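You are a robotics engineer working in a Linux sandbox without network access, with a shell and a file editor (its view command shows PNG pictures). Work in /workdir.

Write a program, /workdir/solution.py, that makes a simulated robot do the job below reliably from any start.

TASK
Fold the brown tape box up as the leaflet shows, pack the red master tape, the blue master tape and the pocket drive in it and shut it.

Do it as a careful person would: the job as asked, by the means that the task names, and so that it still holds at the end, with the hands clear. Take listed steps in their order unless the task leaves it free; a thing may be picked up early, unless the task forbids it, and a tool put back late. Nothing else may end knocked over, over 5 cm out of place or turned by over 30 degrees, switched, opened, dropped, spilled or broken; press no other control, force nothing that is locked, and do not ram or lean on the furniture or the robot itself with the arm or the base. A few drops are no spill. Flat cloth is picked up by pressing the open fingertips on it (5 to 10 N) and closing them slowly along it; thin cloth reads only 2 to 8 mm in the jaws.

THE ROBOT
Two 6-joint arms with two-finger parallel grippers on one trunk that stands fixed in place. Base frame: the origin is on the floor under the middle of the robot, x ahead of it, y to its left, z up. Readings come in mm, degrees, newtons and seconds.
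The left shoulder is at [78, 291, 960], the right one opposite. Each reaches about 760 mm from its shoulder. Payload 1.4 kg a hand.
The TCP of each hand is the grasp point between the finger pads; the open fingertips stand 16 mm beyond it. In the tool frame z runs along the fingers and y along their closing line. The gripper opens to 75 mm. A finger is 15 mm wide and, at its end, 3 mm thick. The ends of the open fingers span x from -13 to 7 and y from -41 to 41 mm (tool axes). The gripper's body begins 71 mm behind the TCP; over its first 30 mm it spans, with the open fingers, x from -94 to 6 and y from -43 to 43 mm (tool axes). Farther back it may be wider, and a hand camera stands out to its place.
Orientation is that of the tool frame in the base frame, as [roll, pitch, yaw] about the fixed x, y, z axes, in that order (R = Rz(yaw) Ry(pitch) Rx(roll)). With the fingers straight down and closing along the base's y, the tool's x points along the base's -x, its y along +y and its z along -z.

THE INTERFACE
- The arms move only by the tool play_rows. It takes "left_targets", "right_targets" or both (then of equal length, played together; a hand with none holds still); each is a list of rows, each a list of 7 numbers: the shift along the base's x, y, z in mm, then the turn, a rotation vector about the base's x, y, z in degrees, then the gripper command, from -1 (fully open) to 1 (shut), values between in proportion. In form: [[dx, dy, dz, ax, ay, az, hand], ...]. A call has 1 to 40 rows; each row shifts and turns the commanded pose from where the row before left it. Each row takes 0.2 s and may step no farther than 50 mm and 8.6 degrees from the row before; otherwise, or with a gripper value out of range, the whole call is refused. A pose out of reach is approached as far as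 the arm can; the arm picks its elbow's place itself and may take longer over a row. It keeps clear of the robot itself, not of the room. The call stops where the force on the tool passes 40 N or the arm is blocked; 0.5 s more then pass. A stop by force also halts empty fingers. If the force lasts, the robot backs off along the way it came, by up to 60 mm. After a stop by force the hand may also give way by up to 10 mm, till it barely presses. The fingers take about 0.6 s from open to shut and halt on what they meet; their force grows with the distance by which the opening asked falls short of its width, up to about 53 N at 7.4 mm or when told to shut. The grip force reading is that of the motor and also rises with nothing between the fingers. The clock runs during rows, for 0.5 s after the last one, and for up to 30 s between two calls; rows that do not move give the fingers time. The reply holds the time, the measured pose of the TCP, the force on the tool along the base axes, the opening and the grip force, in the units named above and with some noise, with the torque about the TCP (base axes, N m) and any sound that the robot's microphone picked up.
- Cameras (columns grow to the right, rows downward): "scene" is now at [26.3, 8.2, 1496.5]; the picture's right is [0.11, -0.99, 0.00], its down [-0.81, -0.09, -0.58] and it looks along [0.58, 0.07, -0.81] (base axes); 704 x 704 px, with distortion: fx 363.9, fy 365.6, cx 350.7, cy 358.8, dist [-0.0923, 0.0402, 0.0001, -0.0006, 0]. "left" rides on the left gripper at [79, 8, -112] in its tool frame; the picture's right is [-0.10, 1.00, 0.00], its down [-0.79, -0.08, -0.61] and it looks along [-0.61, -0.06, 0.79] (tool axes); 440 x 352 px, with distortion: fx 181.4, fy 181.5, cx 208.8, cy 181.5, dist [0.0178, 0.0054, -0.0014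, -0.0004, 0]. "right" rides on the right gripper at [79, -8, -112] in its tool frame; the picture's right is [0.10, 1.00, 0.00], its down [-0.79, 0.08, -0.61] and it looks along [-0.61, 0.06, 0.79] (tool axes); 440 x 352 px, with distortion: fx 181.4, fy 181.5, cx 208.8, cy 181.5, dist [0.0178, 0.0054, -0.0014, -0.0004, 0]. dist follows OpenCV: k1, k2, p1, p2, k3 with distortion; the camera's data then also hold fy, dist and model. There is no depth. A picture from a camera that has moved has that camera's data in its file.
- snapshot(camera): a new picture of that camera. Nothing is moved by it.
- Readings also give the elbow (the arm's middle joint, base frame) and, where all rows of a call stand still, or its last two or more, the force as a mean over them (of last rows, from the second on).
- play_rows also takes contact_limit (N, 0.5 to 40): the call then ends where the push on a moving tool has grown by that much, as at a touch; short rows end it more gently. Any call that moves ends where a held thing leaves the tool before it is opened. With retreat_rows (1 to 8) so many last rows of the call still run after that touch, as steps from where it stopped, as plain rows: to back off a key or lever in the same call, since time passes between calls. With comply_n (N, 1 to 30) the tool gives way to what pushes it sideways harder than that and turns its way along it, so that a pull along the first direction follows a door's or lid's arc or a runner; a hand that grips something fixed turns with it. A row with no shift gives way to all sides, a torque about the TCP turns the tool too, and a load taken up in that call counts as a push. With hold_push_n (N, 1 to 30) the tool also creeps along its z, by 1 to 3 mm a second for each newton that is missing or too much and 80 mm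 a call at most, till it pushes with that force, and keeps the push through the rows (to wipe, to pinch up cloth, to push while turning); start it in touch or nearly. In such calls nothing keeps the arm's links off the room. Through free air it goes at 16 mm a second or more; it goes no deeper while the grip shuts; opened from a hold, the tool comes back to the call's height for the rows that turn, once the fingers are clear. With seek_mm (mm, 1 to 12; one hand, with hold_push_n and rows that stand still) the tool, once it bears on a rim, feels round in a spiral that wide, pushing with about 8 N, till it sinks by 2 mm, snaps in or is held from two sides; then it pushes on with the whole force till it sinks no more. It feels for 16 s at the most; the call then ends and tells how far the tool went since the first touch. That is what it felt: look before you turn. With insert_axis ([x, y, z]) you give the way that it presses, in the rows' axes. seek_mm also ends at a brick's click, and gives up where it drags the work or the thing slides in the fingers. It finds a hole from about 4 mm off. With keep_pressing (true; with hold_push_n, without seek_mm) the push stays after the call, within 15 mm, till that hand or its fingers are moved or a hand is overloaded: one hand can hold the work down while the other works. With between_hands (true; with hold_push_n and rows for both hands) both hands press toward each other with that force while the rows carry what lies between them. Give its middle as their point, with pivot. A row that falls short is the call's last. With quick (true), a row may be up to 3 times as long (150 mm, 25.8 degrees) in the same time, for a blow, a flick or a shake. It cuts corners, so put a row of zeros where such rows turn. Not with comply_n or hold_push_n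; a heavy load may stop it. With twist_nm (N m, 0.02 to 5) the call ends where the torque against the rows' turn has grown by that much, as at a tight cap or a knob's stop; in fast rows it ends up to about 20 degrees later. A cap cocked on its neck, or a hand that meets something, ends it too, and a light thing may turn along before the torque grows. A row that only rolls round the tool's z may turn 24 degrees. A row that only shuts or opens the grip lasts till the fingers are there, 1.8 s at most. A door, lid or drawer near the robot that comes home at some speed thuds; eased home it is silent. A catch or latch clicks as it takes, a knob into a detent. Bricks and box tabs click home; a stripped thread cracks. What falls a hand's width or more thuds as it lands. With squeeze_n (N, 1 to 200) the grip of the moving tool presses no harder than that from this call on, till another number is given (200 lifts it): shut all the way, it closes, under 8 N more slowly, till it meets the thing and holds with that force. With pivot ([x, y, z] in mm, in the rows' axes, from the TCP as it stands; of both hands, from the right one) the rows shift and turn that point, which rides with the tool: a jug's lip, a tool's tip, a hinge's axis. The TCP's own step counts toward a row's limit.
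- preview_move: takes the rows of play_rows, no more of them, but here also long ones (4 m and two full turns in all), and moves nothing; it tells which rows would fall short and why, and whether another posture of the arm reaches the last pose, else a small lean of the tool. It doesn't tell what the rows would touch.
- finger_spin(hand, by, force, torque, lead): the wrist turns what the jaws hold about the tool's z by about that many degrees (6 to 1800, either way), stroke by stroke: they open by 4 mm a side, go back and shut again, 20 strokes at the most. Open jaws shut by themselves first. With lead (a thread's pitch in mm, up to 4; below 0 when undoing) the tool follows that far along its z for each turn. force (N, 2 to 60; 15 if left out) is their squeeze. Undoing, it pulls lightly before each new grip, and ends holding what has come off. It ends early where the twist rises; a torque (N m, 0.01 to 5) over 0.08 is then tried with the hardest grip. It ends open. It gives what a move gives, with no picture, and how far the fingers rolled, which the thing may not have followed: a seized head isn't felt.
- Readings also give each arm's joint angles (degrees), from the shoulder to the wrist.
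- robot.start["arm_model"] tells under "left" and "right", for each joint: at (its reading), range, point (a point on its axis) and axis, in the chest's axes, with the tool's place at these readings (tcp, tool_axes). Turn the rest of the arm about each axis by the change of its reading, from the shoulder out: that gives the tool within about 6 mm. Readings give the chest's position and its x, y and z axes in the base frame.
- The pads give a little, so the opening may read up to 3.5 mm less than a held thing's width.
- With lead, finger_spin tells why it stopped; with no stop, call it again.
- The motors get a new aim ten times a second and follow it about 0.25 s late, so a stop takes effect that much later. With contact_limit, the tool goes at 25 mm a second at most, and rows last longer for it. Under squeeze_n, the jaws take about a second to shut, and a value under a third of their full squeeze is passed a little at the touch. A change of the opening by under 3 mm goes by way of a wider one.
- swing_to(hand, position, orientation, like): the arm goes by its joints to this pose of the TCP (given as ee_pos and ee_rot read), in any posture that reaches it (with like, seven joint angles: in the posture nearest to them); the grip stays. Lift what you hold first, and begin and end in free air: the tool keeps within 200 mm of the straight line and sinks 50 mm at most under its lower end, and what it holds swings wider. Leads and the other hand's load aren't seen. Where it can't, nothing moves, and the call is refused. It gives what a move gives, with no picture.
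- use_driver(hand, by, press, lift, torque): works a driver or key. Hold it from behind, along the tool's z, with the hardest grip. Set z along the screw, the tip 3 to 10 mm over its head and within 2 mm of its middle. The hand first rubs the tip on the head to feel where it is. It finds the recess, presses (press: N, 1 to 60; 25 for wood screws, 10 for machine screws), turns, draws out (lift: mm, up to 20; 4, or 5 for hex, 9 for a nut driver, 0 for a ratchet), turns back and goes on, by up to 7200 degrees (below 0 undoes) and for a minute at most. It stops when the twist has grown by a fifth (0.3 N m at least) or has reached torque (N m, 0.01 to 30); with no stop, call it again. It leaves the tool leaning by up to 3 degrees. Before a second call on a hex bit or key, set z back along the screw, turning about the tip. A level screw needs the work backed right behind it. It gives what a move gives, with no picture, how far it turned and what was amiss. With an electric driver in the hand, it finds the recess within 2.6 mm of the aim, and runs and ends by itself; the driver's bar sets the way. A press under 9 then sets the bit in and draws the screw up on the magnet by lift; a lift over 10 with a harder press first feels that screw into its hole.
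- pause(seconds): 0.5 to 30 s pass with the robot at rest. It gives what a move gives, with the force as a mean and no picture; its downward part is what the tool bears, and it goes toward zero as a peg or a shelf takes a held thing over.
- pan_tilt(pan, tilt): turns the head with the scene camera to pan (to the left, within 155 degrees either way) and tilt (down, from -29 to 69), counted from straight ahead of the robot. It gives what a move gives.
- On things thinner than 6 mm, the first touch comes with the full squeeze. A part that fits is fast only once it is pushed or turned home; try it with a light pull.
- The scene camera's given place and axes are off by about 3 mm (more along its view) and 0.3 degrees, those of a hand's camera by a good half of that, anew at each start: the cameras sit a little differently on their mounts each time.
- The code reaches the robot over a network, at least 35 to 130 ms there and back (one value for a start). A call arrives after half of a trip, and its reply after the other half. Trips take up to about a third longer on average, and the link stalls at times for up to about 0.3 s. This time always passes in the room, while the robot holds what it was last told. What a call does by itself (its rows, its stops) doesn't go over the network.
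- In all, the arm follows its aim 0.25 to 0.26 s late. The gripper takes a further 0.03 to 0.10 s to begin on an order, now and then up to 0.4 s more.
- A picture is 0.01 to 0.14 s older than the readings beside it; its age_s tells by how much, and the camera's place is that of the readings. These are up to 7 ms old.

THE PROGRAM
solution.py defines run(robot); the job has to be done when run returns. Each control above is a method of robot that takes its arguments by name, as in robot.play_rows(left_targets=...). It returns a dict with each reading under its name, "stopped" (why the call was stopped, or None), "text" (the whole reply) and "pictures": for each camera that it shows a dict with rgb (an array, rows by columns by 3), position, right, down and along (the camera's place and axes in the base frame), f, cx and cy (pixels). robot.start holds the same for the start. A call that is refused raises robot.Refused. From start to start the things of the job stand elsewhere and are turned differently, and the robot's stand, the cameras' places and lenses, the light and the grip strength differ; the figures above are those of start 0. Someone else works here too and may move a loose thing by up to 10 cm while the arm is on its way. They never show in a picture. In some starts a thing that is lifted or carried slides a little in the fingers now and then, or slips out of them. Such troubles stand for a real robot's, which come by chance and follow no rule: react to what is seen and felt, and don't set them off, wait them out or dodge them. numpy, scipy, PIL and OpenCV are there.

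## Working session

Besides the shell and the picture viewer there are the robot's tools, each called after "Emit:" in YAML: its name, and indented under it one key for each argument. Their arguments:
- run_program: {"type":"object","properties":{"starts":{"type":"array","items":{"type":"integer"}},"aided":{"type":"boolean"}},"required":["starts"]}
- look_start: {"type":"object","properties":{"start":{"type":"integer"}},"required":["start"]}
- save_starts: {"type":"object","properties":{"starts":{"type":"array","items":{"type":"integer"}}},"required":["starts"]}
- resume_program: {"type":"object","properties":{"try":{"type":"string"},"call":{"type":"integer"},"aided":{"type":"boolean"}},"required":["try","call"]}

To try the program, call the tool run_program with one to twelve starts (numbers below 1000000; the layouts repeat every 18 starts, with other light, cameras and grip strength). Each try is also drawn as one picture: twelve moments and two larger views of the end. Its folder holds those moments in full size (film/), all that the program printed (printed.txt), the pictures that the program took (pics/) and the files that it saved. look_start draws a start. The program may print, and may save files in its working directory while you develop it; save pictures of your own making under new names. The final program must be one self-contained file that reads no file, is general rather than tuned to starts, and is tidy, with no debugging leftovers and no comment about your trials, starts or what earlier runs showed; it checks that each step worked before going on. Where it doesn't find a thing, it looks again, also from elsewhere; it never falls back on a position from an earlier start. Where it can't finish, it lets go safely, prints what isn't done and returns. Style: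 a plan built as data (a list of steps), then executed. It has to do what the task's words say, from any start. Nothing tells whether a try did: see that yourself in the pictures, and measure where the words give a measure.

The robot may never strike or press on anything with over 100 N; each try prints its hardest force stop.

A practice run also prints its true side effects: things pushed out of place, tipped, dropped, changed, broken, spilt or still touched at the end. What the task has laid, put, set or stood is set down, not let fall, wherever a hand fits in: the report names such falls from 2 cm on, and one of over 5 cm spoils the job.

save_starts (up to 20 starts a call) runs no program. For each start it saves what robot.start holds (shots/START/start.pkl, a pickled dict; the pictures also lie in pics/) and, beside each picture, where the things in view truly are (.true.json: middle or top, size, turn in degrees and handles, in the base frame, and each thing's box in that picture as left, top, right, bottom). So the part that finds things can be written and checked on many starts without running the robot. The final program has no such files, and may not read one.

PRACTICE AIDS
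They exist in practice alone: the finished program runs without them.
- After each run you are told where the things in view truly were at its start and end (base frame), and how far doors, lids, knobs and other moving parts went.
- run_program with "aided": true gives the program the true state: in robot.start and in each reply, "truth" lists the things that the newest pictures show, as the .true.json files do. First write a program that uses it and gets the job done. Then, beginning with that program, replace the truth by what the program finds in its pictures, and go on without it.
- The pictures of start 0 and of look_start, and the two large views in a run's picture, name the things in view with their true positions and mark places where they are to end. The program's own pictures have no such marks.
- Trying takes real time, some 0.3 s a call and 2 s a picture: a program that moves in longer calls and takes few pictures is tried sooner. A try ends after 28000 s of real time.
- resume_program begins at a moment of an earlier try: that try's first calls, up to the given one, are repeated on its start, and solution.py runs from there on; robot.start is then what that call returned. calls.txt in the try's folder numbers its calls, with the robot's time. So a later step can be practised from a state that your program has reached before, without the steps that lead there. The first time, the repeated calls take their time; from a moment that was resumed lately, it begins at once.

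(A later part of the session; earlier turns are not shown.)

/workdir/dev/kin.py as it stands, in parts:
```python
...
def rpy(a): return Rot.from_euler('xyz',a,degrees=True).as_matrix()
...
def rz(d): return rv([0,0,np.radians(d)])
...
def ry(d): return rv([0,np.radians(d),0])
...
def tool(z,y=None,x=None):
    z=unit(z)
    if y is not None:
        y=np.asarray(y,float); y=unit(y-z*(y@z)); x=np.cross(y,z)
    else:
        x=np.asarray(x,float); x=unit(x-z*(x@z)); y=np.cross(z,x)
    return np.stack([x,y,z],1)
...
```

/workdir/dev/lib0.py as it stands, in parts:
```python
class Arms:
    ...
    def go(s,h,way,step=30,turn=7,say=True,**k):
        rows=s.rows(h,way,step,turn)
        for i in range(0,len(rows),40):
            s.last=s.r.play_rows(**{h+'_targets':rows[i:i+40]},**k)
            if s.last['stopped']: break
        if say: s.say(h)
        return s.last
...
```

View /workdir/pics/a.png

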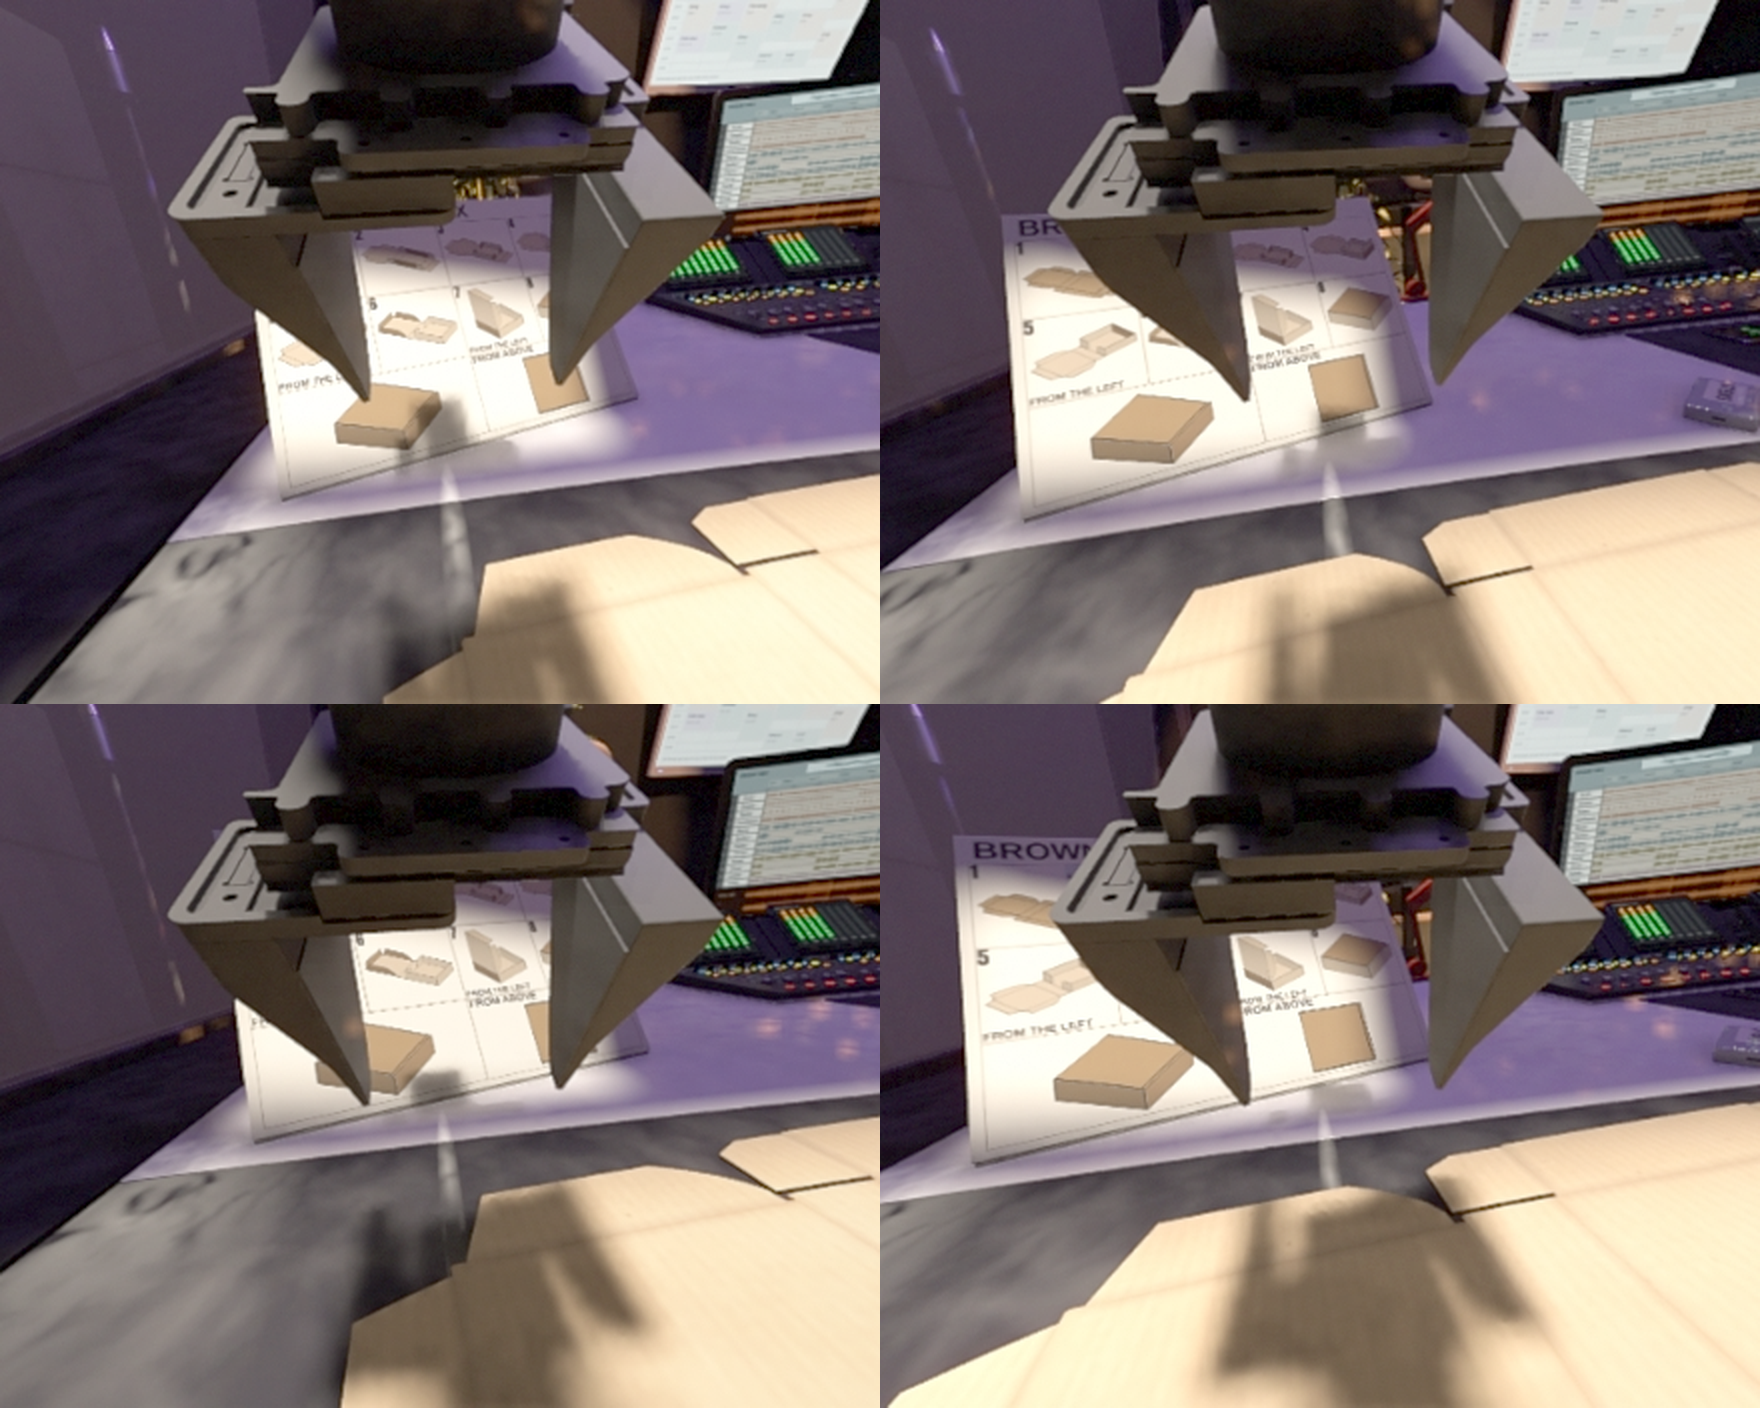

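View /workdir/pics/b.png

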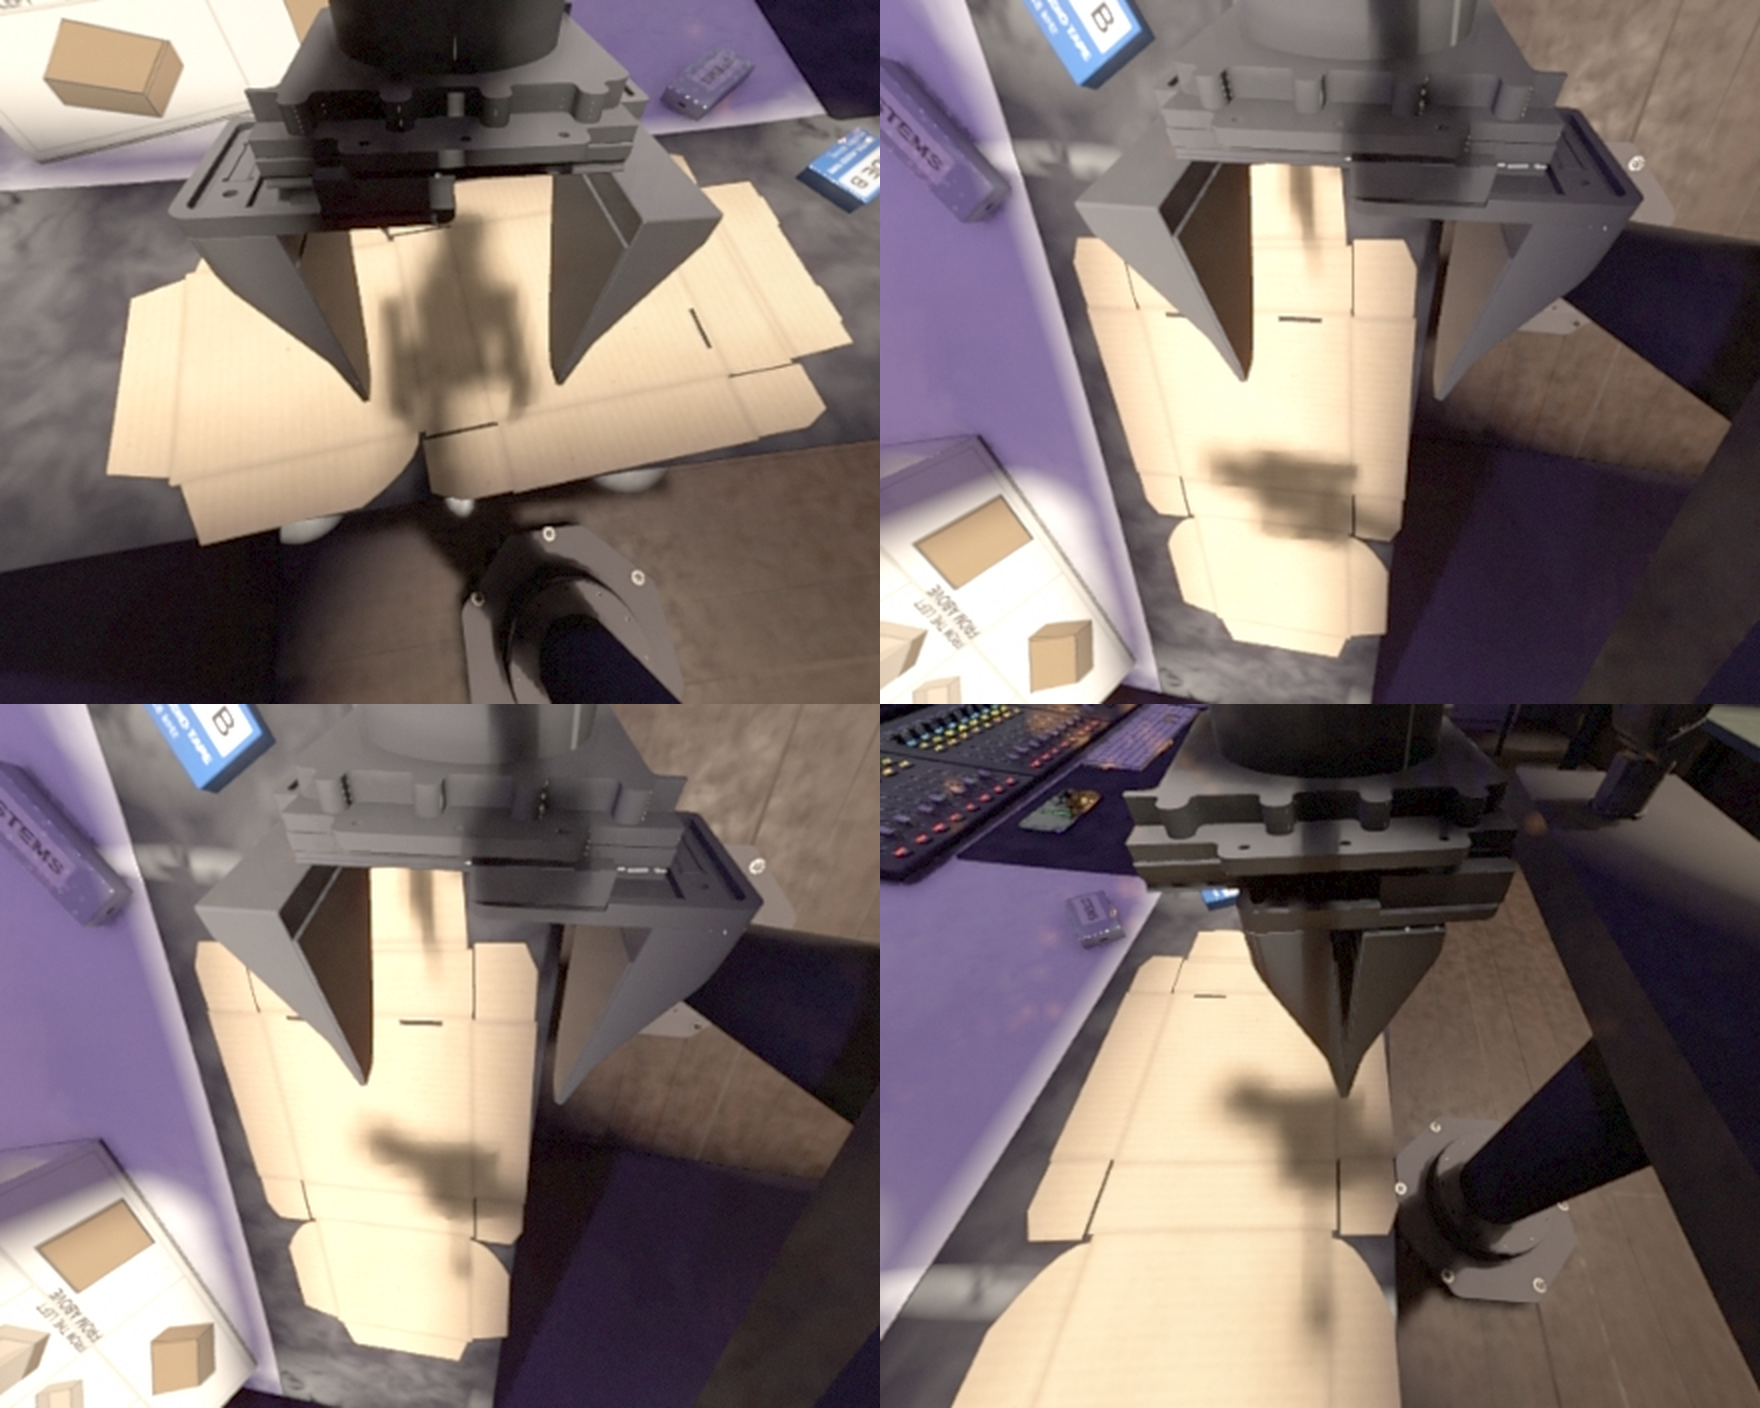

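```bash
cd /workdir/dev && cat > e2.py <<'E'
def run(robot):
    A=Arms(robot); D=tool([0,0,-1],[0,1,0])
    A.go('left',[([300,330,1000],D)],say=False)
    A.go('right',[([280,-380,1000],D)],say=False)
    for p in ([660,430,1060],[690,290,1060],[670,420,1000],[700,290,1000]):
        A.go('left',[(p,ry(-125)@D)],say=False); robot.snapshot(camera='left')
    A.go('left',[([450,300,1000],ry(-60)@D)],say=False)
    for p in ([520,340,850],[520,190,850],[520,60,850]):
        A.go('left',[(p,ry(-10)@D)],say=False); robot.snapshot(camera='left')
    A.go('left',[([400,120,900],D)])
    A.go('right',[([500,-60,850],ry(-10)@D)]); robot.snapshot(camera='right')
    A.go('right',[([330,-130,1000],ry(-10)@D)],say=False)
    A.go('right',[([330,-60,1040],tool([0,1,0.1],x=[0,0,-1]))]); robot.snapshot(camera='right')
    A.go('left',[([400,120,960],rz(-90)@D)]); robot.snapshot(camera='right')
    A.go('left',[([400,120,1040],D)]); robot.snapshot(camera='right')
    A.go('left',[([400,120,1040],rz(-90)@D,1)]); robot.snapshot(camera='right')
    A.go('right',[([330,-260,1000],D)])
    A.go('left',[([450,150,800],D,1)])
    for z in (780,772,768,764,760,755,750,760,770,780):
        A.go('left',[([450,150,z],D,1)])
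E
cat kin.py lib0.py e2.py > ../solution.py
```

```text
(no output)
```

Emit:
run_program:
  starts: [17]

```text
start 17: the program ran to its end; ended at 55 s after 41 calls; force stops 0; side effects: tape box lid is still touched; picture: runs/003_start17/film.png
truly, at the start (base frame, mm): brown tape box middle [497.0, 71.0, 751.0], turned 4.0 degrees; master tape middle [485.0, -302.0, 758.0], turned -7.0 degrees; brown tape box inside top [496.0, 73.0, 753.0], turned 4.0 degrees; master tape middle [592.0, -222.0, 758.0], turned 120.0 degrees; pocket drive middle [731.0, -131.0, 758.0], turned 126.0 degrees; brown tape box left side middle [380.0, 63.0, 751.0], turned to 0.0 degrees (shut 90.0, open 0.0); brown tape box left back ear middle [372.0, 185.0, 751.0], turned to 0.0 degrees (shut 90.0, open 0.0); brown tape box left front ear middle [388.0, -59.0, 751.0], turned to -0.0 degrees (shut 90.0, open 0.0); brown tape box inner wall middle [509.0, -108.0, 751.0], turned to 0.0 degrees (shut 90.0, open 0.0); brown tape box back wall middle [488.0, 193.0, 751.0], turned to -0.0 degrees (shut 90.0, open 0.0); brown tape box left lid wing middle [373.0, 306.0, 751.0], turned to 0.0 degrees (shut 90.0, open 0.0); brown tape box wall top middle [507.0, -79.0, 751.0], turned to -0.0 degrees (shut 90.0, open 0.0); brown tape box front wall middle [505.0, -51.0, 751.0], turned to -0.0 degrees (shut 90.0, open 0.0); brown tape box lid middle [480.0, 310.0, 751.0], turned to 0.0 degrees (shut 90.0, open 0.0); brown tape box right side middle [613.0, 79.0, 751.0], turned to 0.0 degrees (shut 90.0, open 0.0); brown tape box right back ear middle [605.0, 201.0, 751.0], turned to 0.0 degrees (shut 90.0, open 0.0)
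truly, at the end (base frame, mm): brown tape box middle [497.0, 71.0, 752.0], turned 4.0 degrees; master tape middle [485.0, -302.0, 758.0], turned -7.0 degrees; brown tape box inside top [496.0, 73.0, 753.0], turned 4.0 degrees; master tape middle [592.0, -222.0, 758.0], turned 120.0 degrees; pocket drive middle [731.0, -131.0, 758.0], turned 126.0 degrees; brown tape box back wall middle [488.0, 193.0, 752.0], turned to -0.1 degrees (shut 90.0, open 0.0); brown tape box lid middle [480.0, 310.0, 751.0], turned to 0.1 degrees (shut 90.0, open 0.0); brown tape box left back ear middle [372.0, 185.0, 752.0], turned to 0.0 degrees (shut 90.0, open 0.0); brown tape box left lid wing middle [373.0, 306.0, 752.0], turned to 0.2 degrees (shut 90.0, open 0.0); brown tape box right lid wing middle [587.0, 321.0, 752.0], turned to 0.0 degrees (shut 90.0, open 0.0); brown tape box right back ear middle [605.0, 201.0, 752.0], turned to -0.0 degrees (shut 90.0, open 0.0); brown tape box left side middle [380.0, 63.0, 752.0], turned to 0.0 degrees (shut 90.0, open 0.0); brown tape box right side middle [614.0, 79.0, 752.0], turned to -0.0 degrees (shut 90.0, open 0.0); brown tape box front wall middle [505.0, -51.0, 752.0], turned to 0.0 degrees (shut 90.0, open 0.0); brown tape box left front ear middle [388.0, -59.0, 752.0], turned to 0.0 degrees (shut 90.0, open 0.0); brown tape box wall top middle [507.0, -79.0, 752.0], turned to 0.0 degrees (shut 90.0, open 0.0)
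truly, parts that move: brown tape box left side turns from 90 (shut) to 0 (open) degrees: 0 at the start, 0 to 0 on the way, 0 at the end; brown tape box left back ear turns from 90 (shut) to 0 (open) degrees: 0 at the start, 0 to 0 on the way, 0 at the end; brown tape box left front ear turns from 90 (shut) to 0 (open) degrees: -0 at the start, -0 to -0 on the way, 0 at the end; brown tape box inner wall turns from 90 (shut) to 0 (open) degrees: 0 at the start, 0 to 0 on the way, 0 at the end; brown tape box back wall turns from 90 (shut) to 0 (open) degrees: -0 at the start, -0.1 to -0 on the way, -0.1 at the end; brown tape box left lid wing turns from 90 (shut) to 0 (open) degrees: 0 at the start, 0 to 0.2 on the way, 0.2 at the end; brown tape box wall top turns from 90 (shut) to 0 (open) degrees: -0 at the start, -0 to -0 on the way, 0 at the end; brown tape box front wall turns from 90 (shut) to 0 (open) degrees: -0 at the start, -0 to -0 on the way, 0 at the end
t22.4 left p [391.8 213.5 938.5] lag [-8.2 93.5 38.5] [ 0.5  8.6 -0.3] F [2.9, 0.0, 0.7] w 75.2 q [12 34  0 72 83 89 12] None
t25.8 right p [498.6 -63.3 852.3] lag [-1.4 -3.3  2.3] [ 0.1  0.1 -0.1] F [1.6, 1.2, -0.8] w 74.7 q [28 60  0 43 68 94 27] None
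t32.2 right p [ 330.9  -58.8 1043.9] lag [0.9 1.2 3.9] [-0.  -0.5 -0. ] F [-0.6, 0.4, 0.1] w 74.7 q [ 15   3   0 146 -80  16  20] None
t35.5 left p [392.3 215.9 998.5] lag [-7.7 95.9 38.5] [6.7 0.6 0.4] F [1.1, -1.0, 1.0] w 75.2 q [ 24  22   0  76  86  96 -66] None
t36.6 left p [ 395.4  213.9 1004. ] lag [ -4.6  93.9 -36. ] [  5.3   4.5 -83.3] F [2.0, -1.4, 0.6] w 75.2 q [ 24  23   0  72  87  96 -60] None
t39.2 left p [ 391.2  213.8 1002.9] lag [ -8.8  93.8 -37.1] [  7.   -2.9 -51.4] F [-0.5, 0.0, -0.4] w 0.0 q [  24    7    0   93   76   97 -117] None
t43.5 right p [ 329.4 -259.6 1001.5] lag [-0.6  0.4  1.5] [ 0.2 -0.1  0.8] F [-2.0, -1.1, -1.7] w 74.7 q [ 7 10  0 89 81 90  7] None
t46.7 left p [440.3 243.1 767.9] lag [ -9.7  93.1 -32.1] [  3.6   6.7 -52.1] F [-2.2, 0.2, 1.3] w 0.0 q [ 14  50   0  84  52  95 -37] None
t47.5 left p [441.1 242.4 765.7] lag [ -8.9  92.4 -14.3] [  3.7   6.5 -52.2] F [-3.0, -0.1, 8.4] w 0.0 q [ 15  51   0  84  51  95 -37] None
t48.4 left p [441.4 242.3 765.2] lag [-8.6 92.3 -6.8] [  3.6   6.7 -52. ] F [-0.7, -2.2, 11.2] w 0.0 q [ 14  51   0  84  51  95 -37] None
t49.2 left p [441.2 242.7 765. ] lag [-8.8 92.7 -3. ] [  3.6   6.7 -52. ] F [-2.6, -1.0, 13.3] w 0.0 q [ 15  51   0  84  51  95 -37] None
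t50.0 left p [441.2 242.7 764.6] lag [-8.8 92.7  0.6] [  3.6   6.7 -52. ] F [-3.8, -1.2, 15.0] w 0.0 q [ 15  51   0  84  51  95 -37] None
t50.8 left p [441.6 242.8 764.2] lag [-8.4 92.8  4.2] [  3.7   6.8 -52. ] F [-2.5, -2.0, 17.2] w 0.0 q [ 15  51   0  83  51  95 -37] None
t51.6 left p [441.8 242.8 763.8] lag [-8.2 92.8  8.8] [  3.6   7.2 -52. ] F [-3.8, -2.7, 19.4] w 0.0 q [ 15  52   0  83  52  95 -37] None
t52.4 left p [441.5 242.9 763.2] lag [-8.5 92.9 13.2] [  3.6   7.2 -52. ] F [-3.3, -2.5, 20.9] w 0.0 q [ 15  52   0  83  52  95 -37] None
t53.2 left p [441.4 242.6 764.1] lag [-8.6 92.6  4.1] [  3.8   7.3 -52. ] F [-0.6, -2.0, 17.3] w 0.0 q [ 15  51   0  83  52  95 -37] None
t54.1 left p [441.5 242.4 765.3] lag [-8.5 92.4 -4.7] [  3.8   7.1 -52. ] F [1.1, -2.5, 13.7] w 0.0 q [ 15  51   0  83  52  95 -37] None
t54.9 left p [441.3 242.5 766.1] lag [ -8.7  92.5 -13.9] [  3.8   6.7 -52. ] F [1.5, -2.7, 9.4] w 0.0 q [ 15  51   0  84  51  95 -37] None
```

```bash
cd /workdir; ls runs/003_start17/pics/*.png | xargs -n1 basename | tr '\n' ' '; cat > dev/hv.py <<'E'
import sys,numpy as np
from PIL import Image
# hv.py out cols scale gamma files...
out,cols,sc,gm=sys.argv[1],int(sys.argv[2]),float(sys.argv[3]),float(sys.argv[4]); ims=[]
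for f in sys.argv[5:]:
    i=Image.open(f).convert('RGB')
    if i.width==440: i=i.rotate(180)
    ims.append(Image.fromarray(((np.array(i)/255.)**gm*255).astype('uint8')))
w=int(max(i.width for i in ims)*sc);h=int(max(i.height for i in ims)*sc)
W=Image.new('RGB',(w*cols,h*((len(ims)+cols-1)//cols)))
for k,i in enumerate(ims): W.paste(i.resize((int(i.width*sc),int(i.height*sc)),Image.LANCZOS),((k%cols)*w,(k//cols)*h))
W.save(out)
E
F=($(ls runs/003_start17/pics/*.png | grep -v 000_)); python3 dev/hv.py pics/a.png 2 1.8 0.6 ${F[@]:0:4}; python3 dev/hv.py pics/b.png 4 1 0.6 ${F[@]:4:8}
```

```text
000_left.png 000_right.png 000_scene.png 005_left.png 007_left.png 009_left.png 011_left.png 015_left.png 017_left.png 019_left.png 023_right.png 027_right.png 030_right.png 032_right.png 034_right.png 
```

View /workdir/pics/a.png

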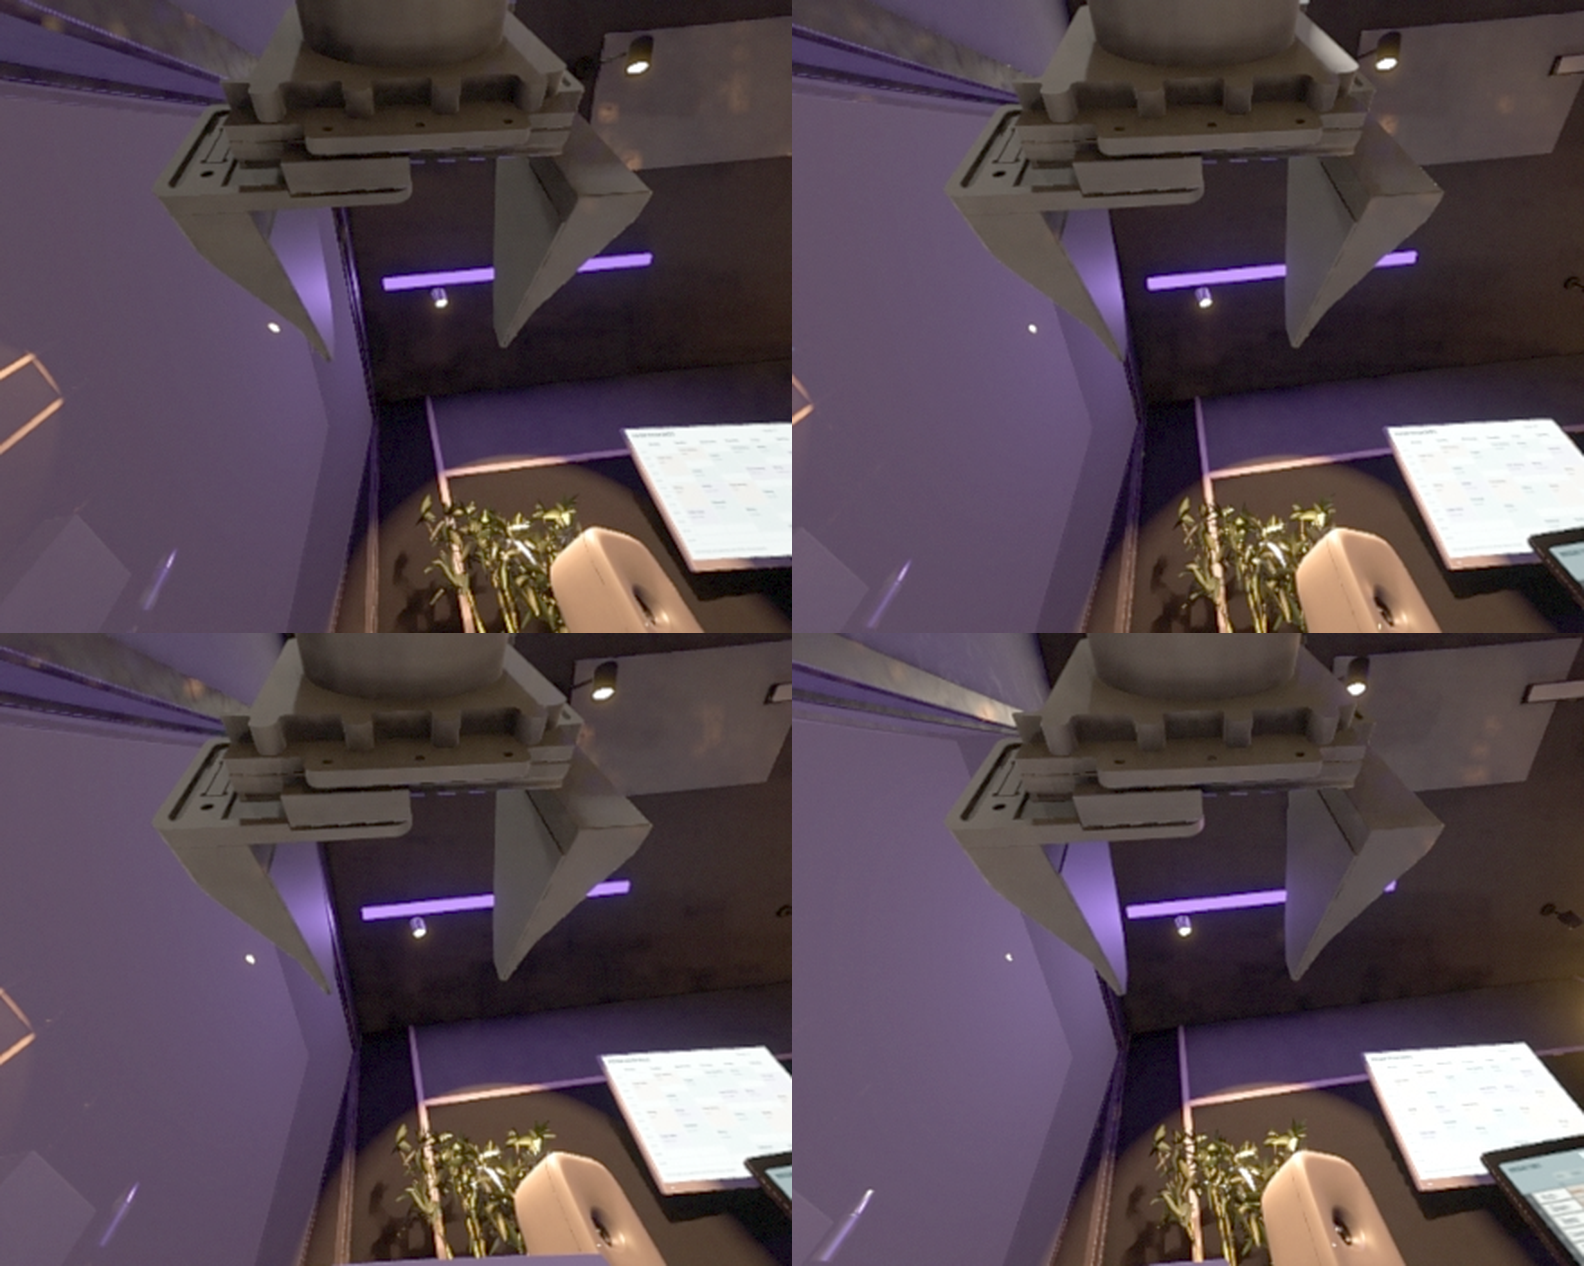

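View /workdir/pics/b.png

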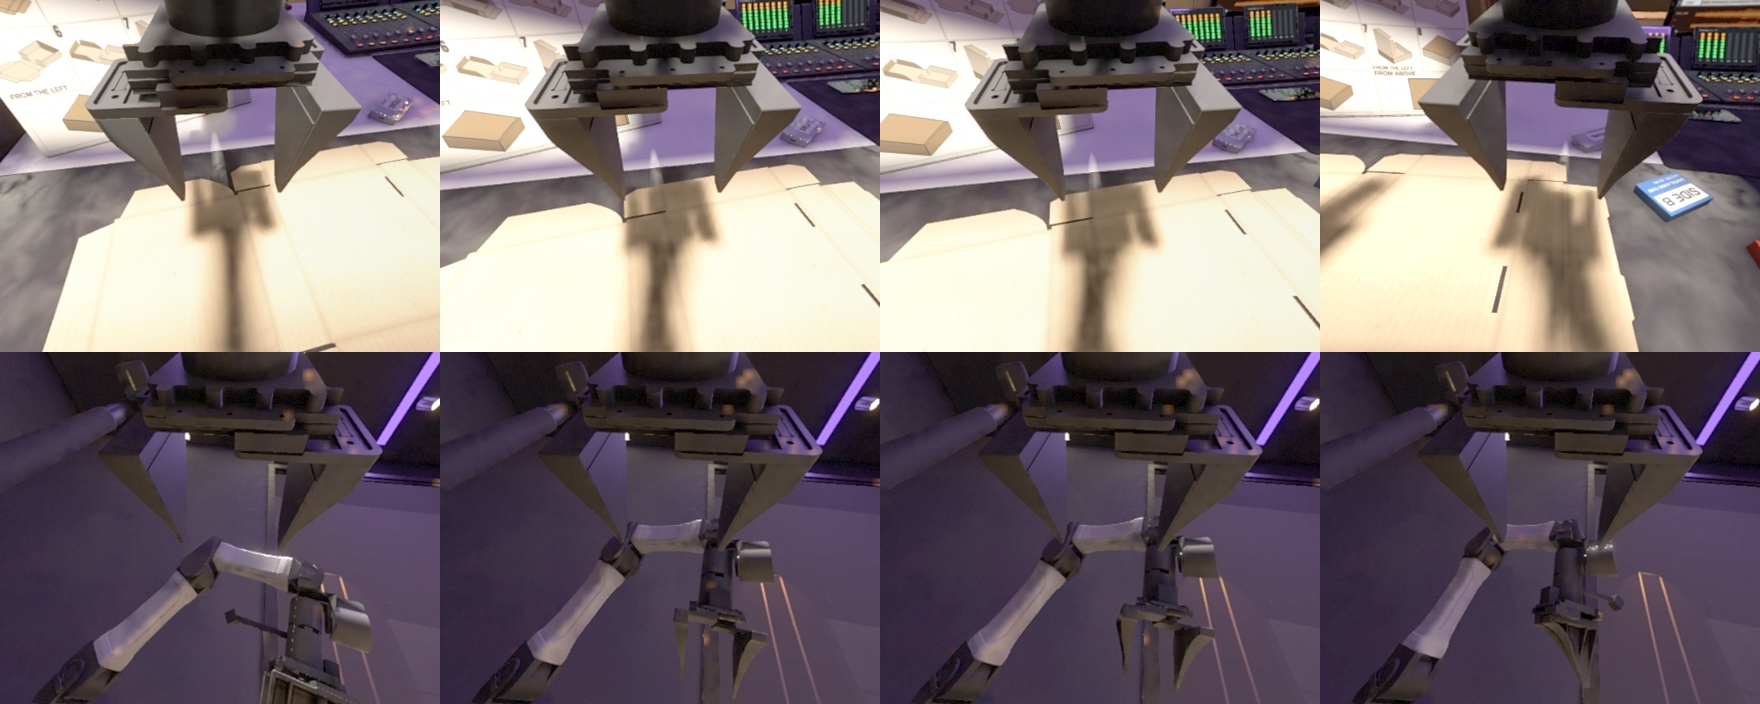

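```bash
cd /workdir/dev; cat > cam.py <<'E'
import json, numpy as np, cv2
def loadpic(f):
    f=f.replace('.png','')
    d=json.load(open(f+'.json')); d={k:(np.array(v) if isinstance(v,list) else v) for k,v in d.items()}
    d['rgb']=cv2.imread(f+'.png')[:,:,::-1].copy(); return d
def campose(d):
    u,_,vt=np.linalg.svd(np.stack([d['right'],d['down'],d['along']],1)); return np.array(d['position'],float),u@vt
def proj(d,P,pose=None):
    t,R=pose or campose(d); c=(np.asarray(P,float)-t)@R
    z=np.maximum(c[...,2],1e-3); x=c[...,0]/z;y=c[...,1]/z;k1,k2,p1,p2,k3=d['dist'];r=np.minimum(x*x+y*y,4)
    g=1+k1*r+k2*r*r+k3*r**3
    return np.stack([d['f']*(x*g+2*p1*x*y+p2*(r+2*x*x))+d['cx'],d['fy']*(y*g+p1*(r+2*y*y)+2*p2*x*y)+d['cy']],-1)
E
python3 - <<'E'
from cam import *; from kin import *
out=[]
for f in ['../runs/002_start17/pics/003_scene','../runs/002_start17/pics/017_left','../runs/002_start17/pics/027_left']:
    d=loadpic(f); s=2.4
    Y,X=np.meshgrid(400-np.arange(int(640*s))/s,170-np.arange(int(340*s))/s)
    P=np.stack([X,Y,0*X],-1)@rz(4).T+[497,71,753]
    uv=proj(d,P).astype('float32'); im=cv2.remap(d['rgb'],uv[...,0],uv[...,1],cv2.INTER_CUBIC)
    for y in range(-200,401,50): cv2.putText(im,str(y),(int((400-y)*s),12),0,.4,(0,255,0)); im[:25,int((400-y)*s)]=(0,255,0)
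    for x in range(-150,151,50): cv2.putText(im,str(x),(0,int((170-x)*s)),0,.4,(0,255,0)); im[int((170-x)*s),:25]=(0,255,0)
    out.append(im)
cv2.imwrite('../pics/a.png',np.vstack(out[:2])[:,:,::-1])
E
```

```text
(no output)
```

View /workdir/pics/a.png

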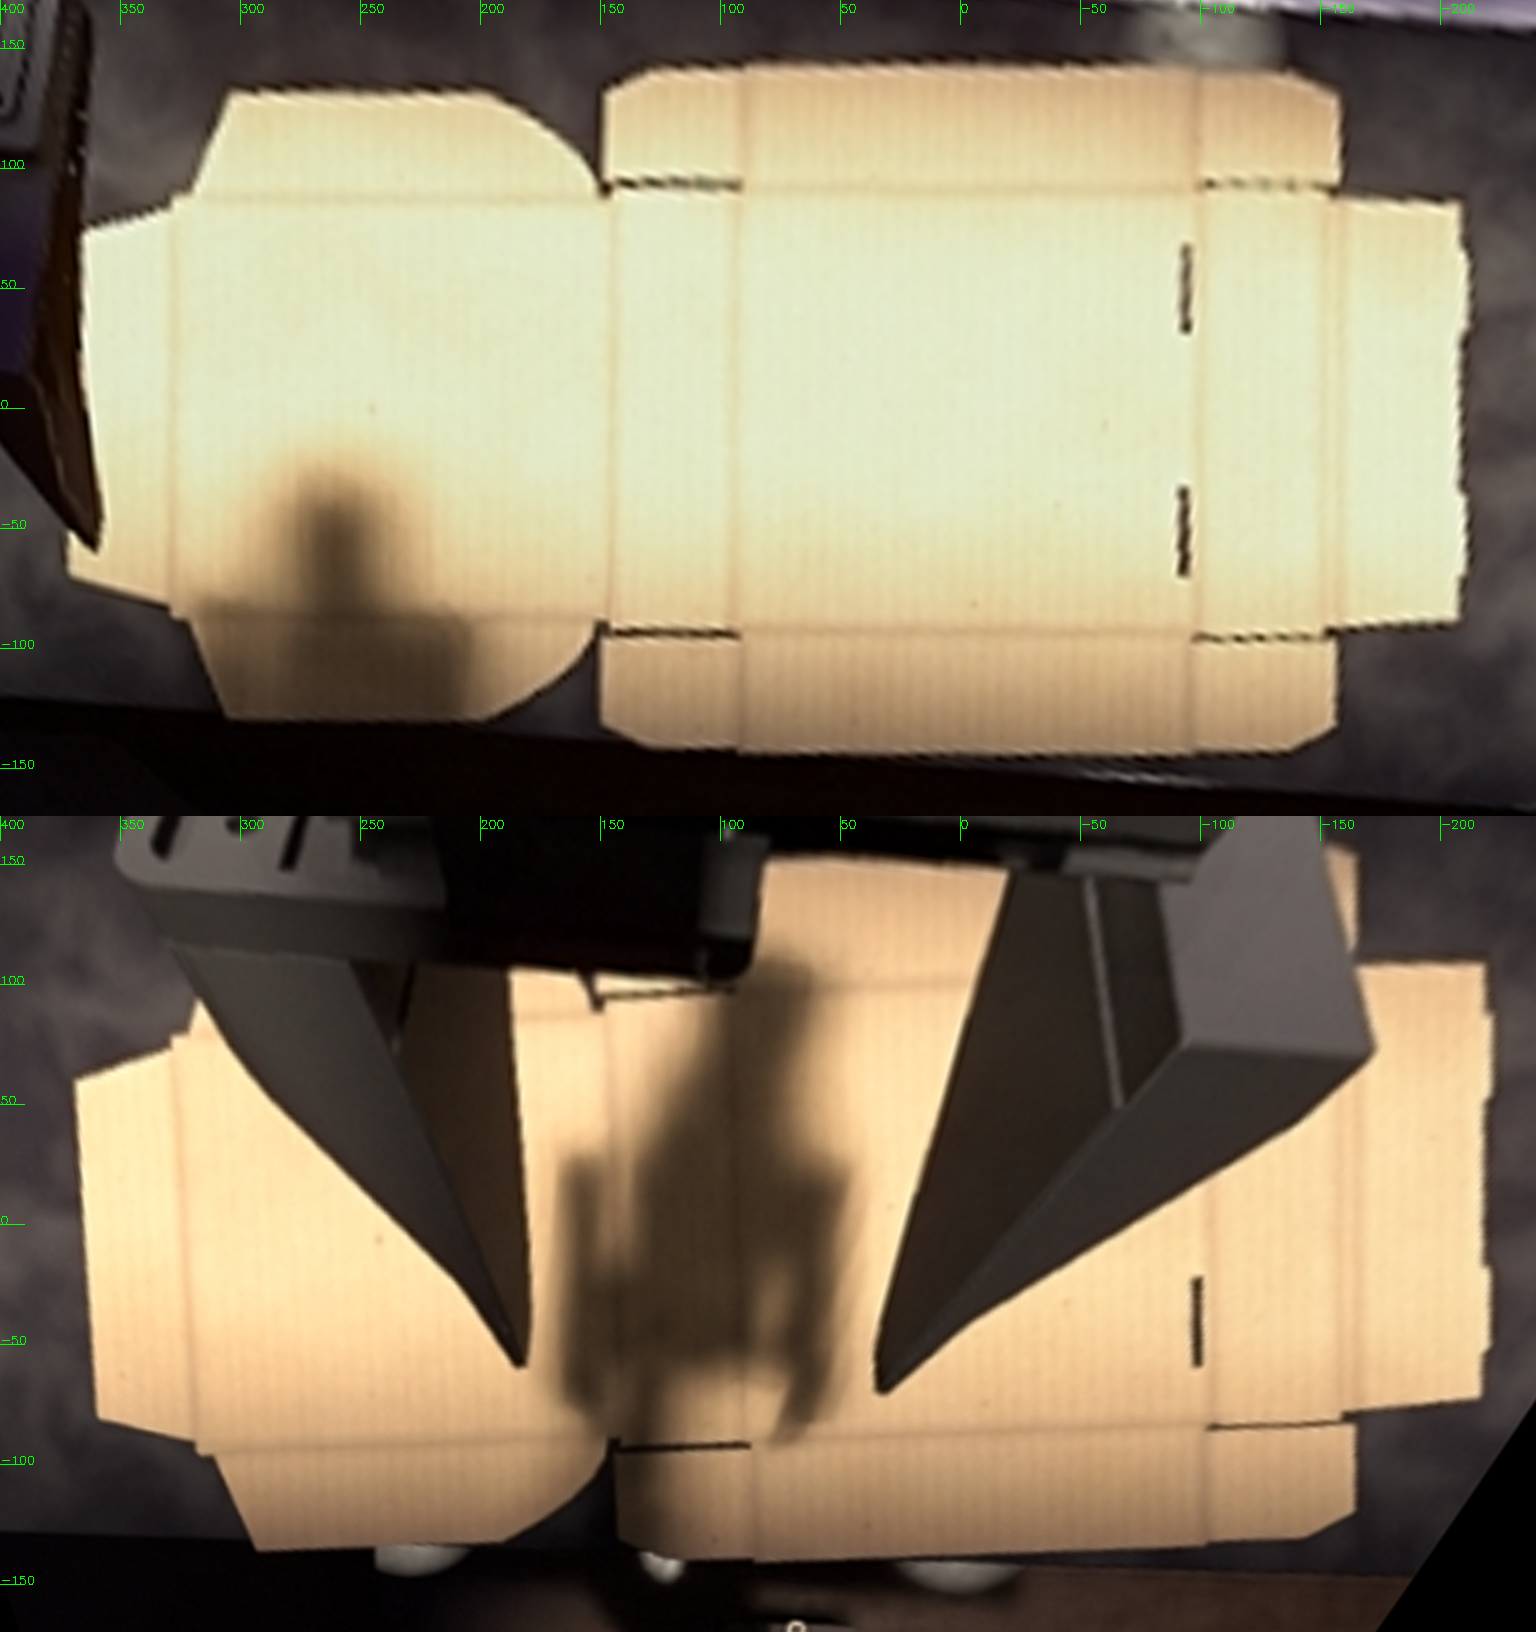

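```bash
cd /workdir/dev; python3 - <<'E'
from cam import *; from kin import *; import pickle
np.set_printoptions(suppress=True,precision=2,linewidth=200)
for s in range(18):
    d=pickle.load(open(f'../shots/{s}/start.pkl','rb')); o=[]
    for h in('left','right'):
        p=np.array(d[h+'_ee_pos']);R=rpy(d[h+'_ee_rot']);c=d['pictures'][h];t,Rc=campose(c)
        o+=[R.T@(t-p),R.T@Rc[:,2],c['f'],c['cx'],c['cy']]
    print(s,*o,c['dist'][:2],c['rgb'].shape,c['model'],d['pictures']['scene']['dist'][:2])
E
python3 hv.py ../pics/a.png 6 .7 0.6 ../shots/{0..17}/pics/000_left.png
```

```text
0 [  79.19    8.01 -112.15] [-0.61 -0.06  0.79] 181.4 208.8 181.5 [  78.86   -7.85 -111.92] [-0.61  0.06  0.79] 181.4 208.8 181.5 [0.02 0.01] (352, 440, 3) radial [-0.09  0.04]
1 [  79.7     7.5  -112.27] [-0.61 -0.06  0.79] 181.4 208.8 181.5 [  78.89   -7.4  -111.66] [-0.61  0.06  0.79] 181.4 208.8 181.5 [0.02 0.01] (352, 440, 3) radial [-0.09  0.04]
2 [  78.56    8.09 -112.01] [-0.61 -0.06  0.79] 181.4 208.8 181.5 [  78.94   -7.8  -111.97] [-0.61  0.06  0.79] 181.4 208.8 181.5 [0.02 0.01] (352, 440, 3) radial [-0.09  0.04]
3 [  79.72    7.96 -112.07] [-0.61 -0.06  0.79] 181.4 208.8 181.5 [  78.9    -7.61 -111.43] [-0.61  0.06  0.79] 181.4 208.8 181.5 [0.02 0.01] (352, 440, 3) radial [-0.09  0.04]
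4 [  78.33    7.75 -112.17] [-0.61 -0.06  0.79] 181.4 208.8 181.5 [  78.97   -8.18 -111.56] [-0.61  0.06  0.79] 181.4 208.8 181.5 [0.02 0.01] (352, 440, 3) radial [-0.09  0.04]
5 [  79.01    7.08 -112.18] [-0.61 -0.06  0.79] 181.4 208.8 181.5 [  79.     -7.6  -111.79] [-0.61  0.06  0.79] 181.4 208.8 181.5 [0.02 0.01] (352, 440, 3) radial [-0.09  0.04]
6 [  78.83    8.44 -112.12] [-0.61 -0.06  0.79] 181.4 208.8 181.5 [  78.58   -7.57 -111.68] [-0.61  0.06  0.79] 181.4 208.8 181.5 [0.02 0.01] (352, 440, 3) radial [-0.09  0.04]
7 [  78.62    7.34 -111.8 ] [-0.61 -0.06  0.79] 181.4 208.8 181.5 [  79.51   -8.09 -111.55] [-0.61  0.06  0.79] 181.4 208.8 181.5 [0.02 0.01] (352, 440, 3) radial [-0.09  0.04]
8 [  79.51    8.08 -112.12] [-0.61 -0.06  0.79] 181.4 208.8 181.5 [  79.02   -7.45 -111.73] [-0.61  0.06  0.79] 181.4 208.8 181.5 [0.02 0.01] (352, 440, 3) radial [-0.09  0.04]
9 [  79.5     7.79 -112.1 ] [-0.61 -0.06  0.79] 181.4 208.8 181.5 [  79.     -7.21 -111.94] [-0.61  0.06  0.79] 181.4 208.8 181.5 [0.02 0.01] (352, 440, 3) radial [-0.09  0.04]
10 [  79.33    7.79 -111.88] [-0.61 -0.06  0.79] 181.4 208.8 181.5 [  78.81   -7.59 -111.45] [-0.61  0.06  0.79] 181.4 208.8 181.5 [0.02 0.01] (352, 440, 3) radial [-0.09  0.04]
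11 [  79.34    8.21 -112.05] [-0.61 -0.06  0.79] 181.4 208.8 181.5 [  78.92   -7.26 -111.76] [-0.61  0.06  0.79] 181.4 208.8 181.5 [0.02 0.01] (352, 440, 3) radial [-0.09  0.04]
12 [  79.54    7.92 -112.32] [-0.61 -0.06  0.79] 181.4 208.8 181.5 [  79.     -7.53 -111.59] [-0.61  0.06  0.79] 181.4 208.8 181.5 [0.02 0.01] (352, 440, 3) radial [-0.09  0.04]
13 [  78.35    8.28 -112.16] [-0.61 -0.06  0.79] 181.4 208.8 181.5 [  78.51   -7.88 -111.81] [-0.61  0.06  0.79] 181.4 208.8 181.5 [0.02 0.01] (352, 440, 3) radial [-0.09  0.04]
14 [  79.34    7.75 -112.14] [-0.61 -0.06  0.79] 181.4 208.8 181.5 [  78.72   -7.25 -111.65] [-0.61  0.06  0.79] 181.4 208.8 181.5 [0.02 0.01] (352, 440, 3) radial [-0.09  0.04]
15 [  78.13    8.06 -112.11] [-0.61 -0.06  0.79] 181.4 208.8 181.5 [  78.52   -7.98 -111.6 ] [-0.61  0.06  0.79] 181.4 208.8 181.5 [0.02 0.01] (352, 440, 3) radial [-0.09  0.04]
16 [  79.2     7.31 -112.29] [-0.61 -0.06  0.79] 181.4 208.8 181.5 [  79.11   -7.86 -111.7 ] [-0.61  0.06  0.79] 181.4 208.8 181.5 [0.02 0.01] (352, 440, 3) radial [-0.09  0.04]
17 [  79.04    8.47 -111.77] [-0.61 -0.06  0.79] 181.4 208.8 181.5 [  78.6    -7.71 -111.69] [-0.61  0.06  0.79] 181.4 208.8 181.5 [0.02 0.01] (352, 440, 3) radial [-0.09  0.04]
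```

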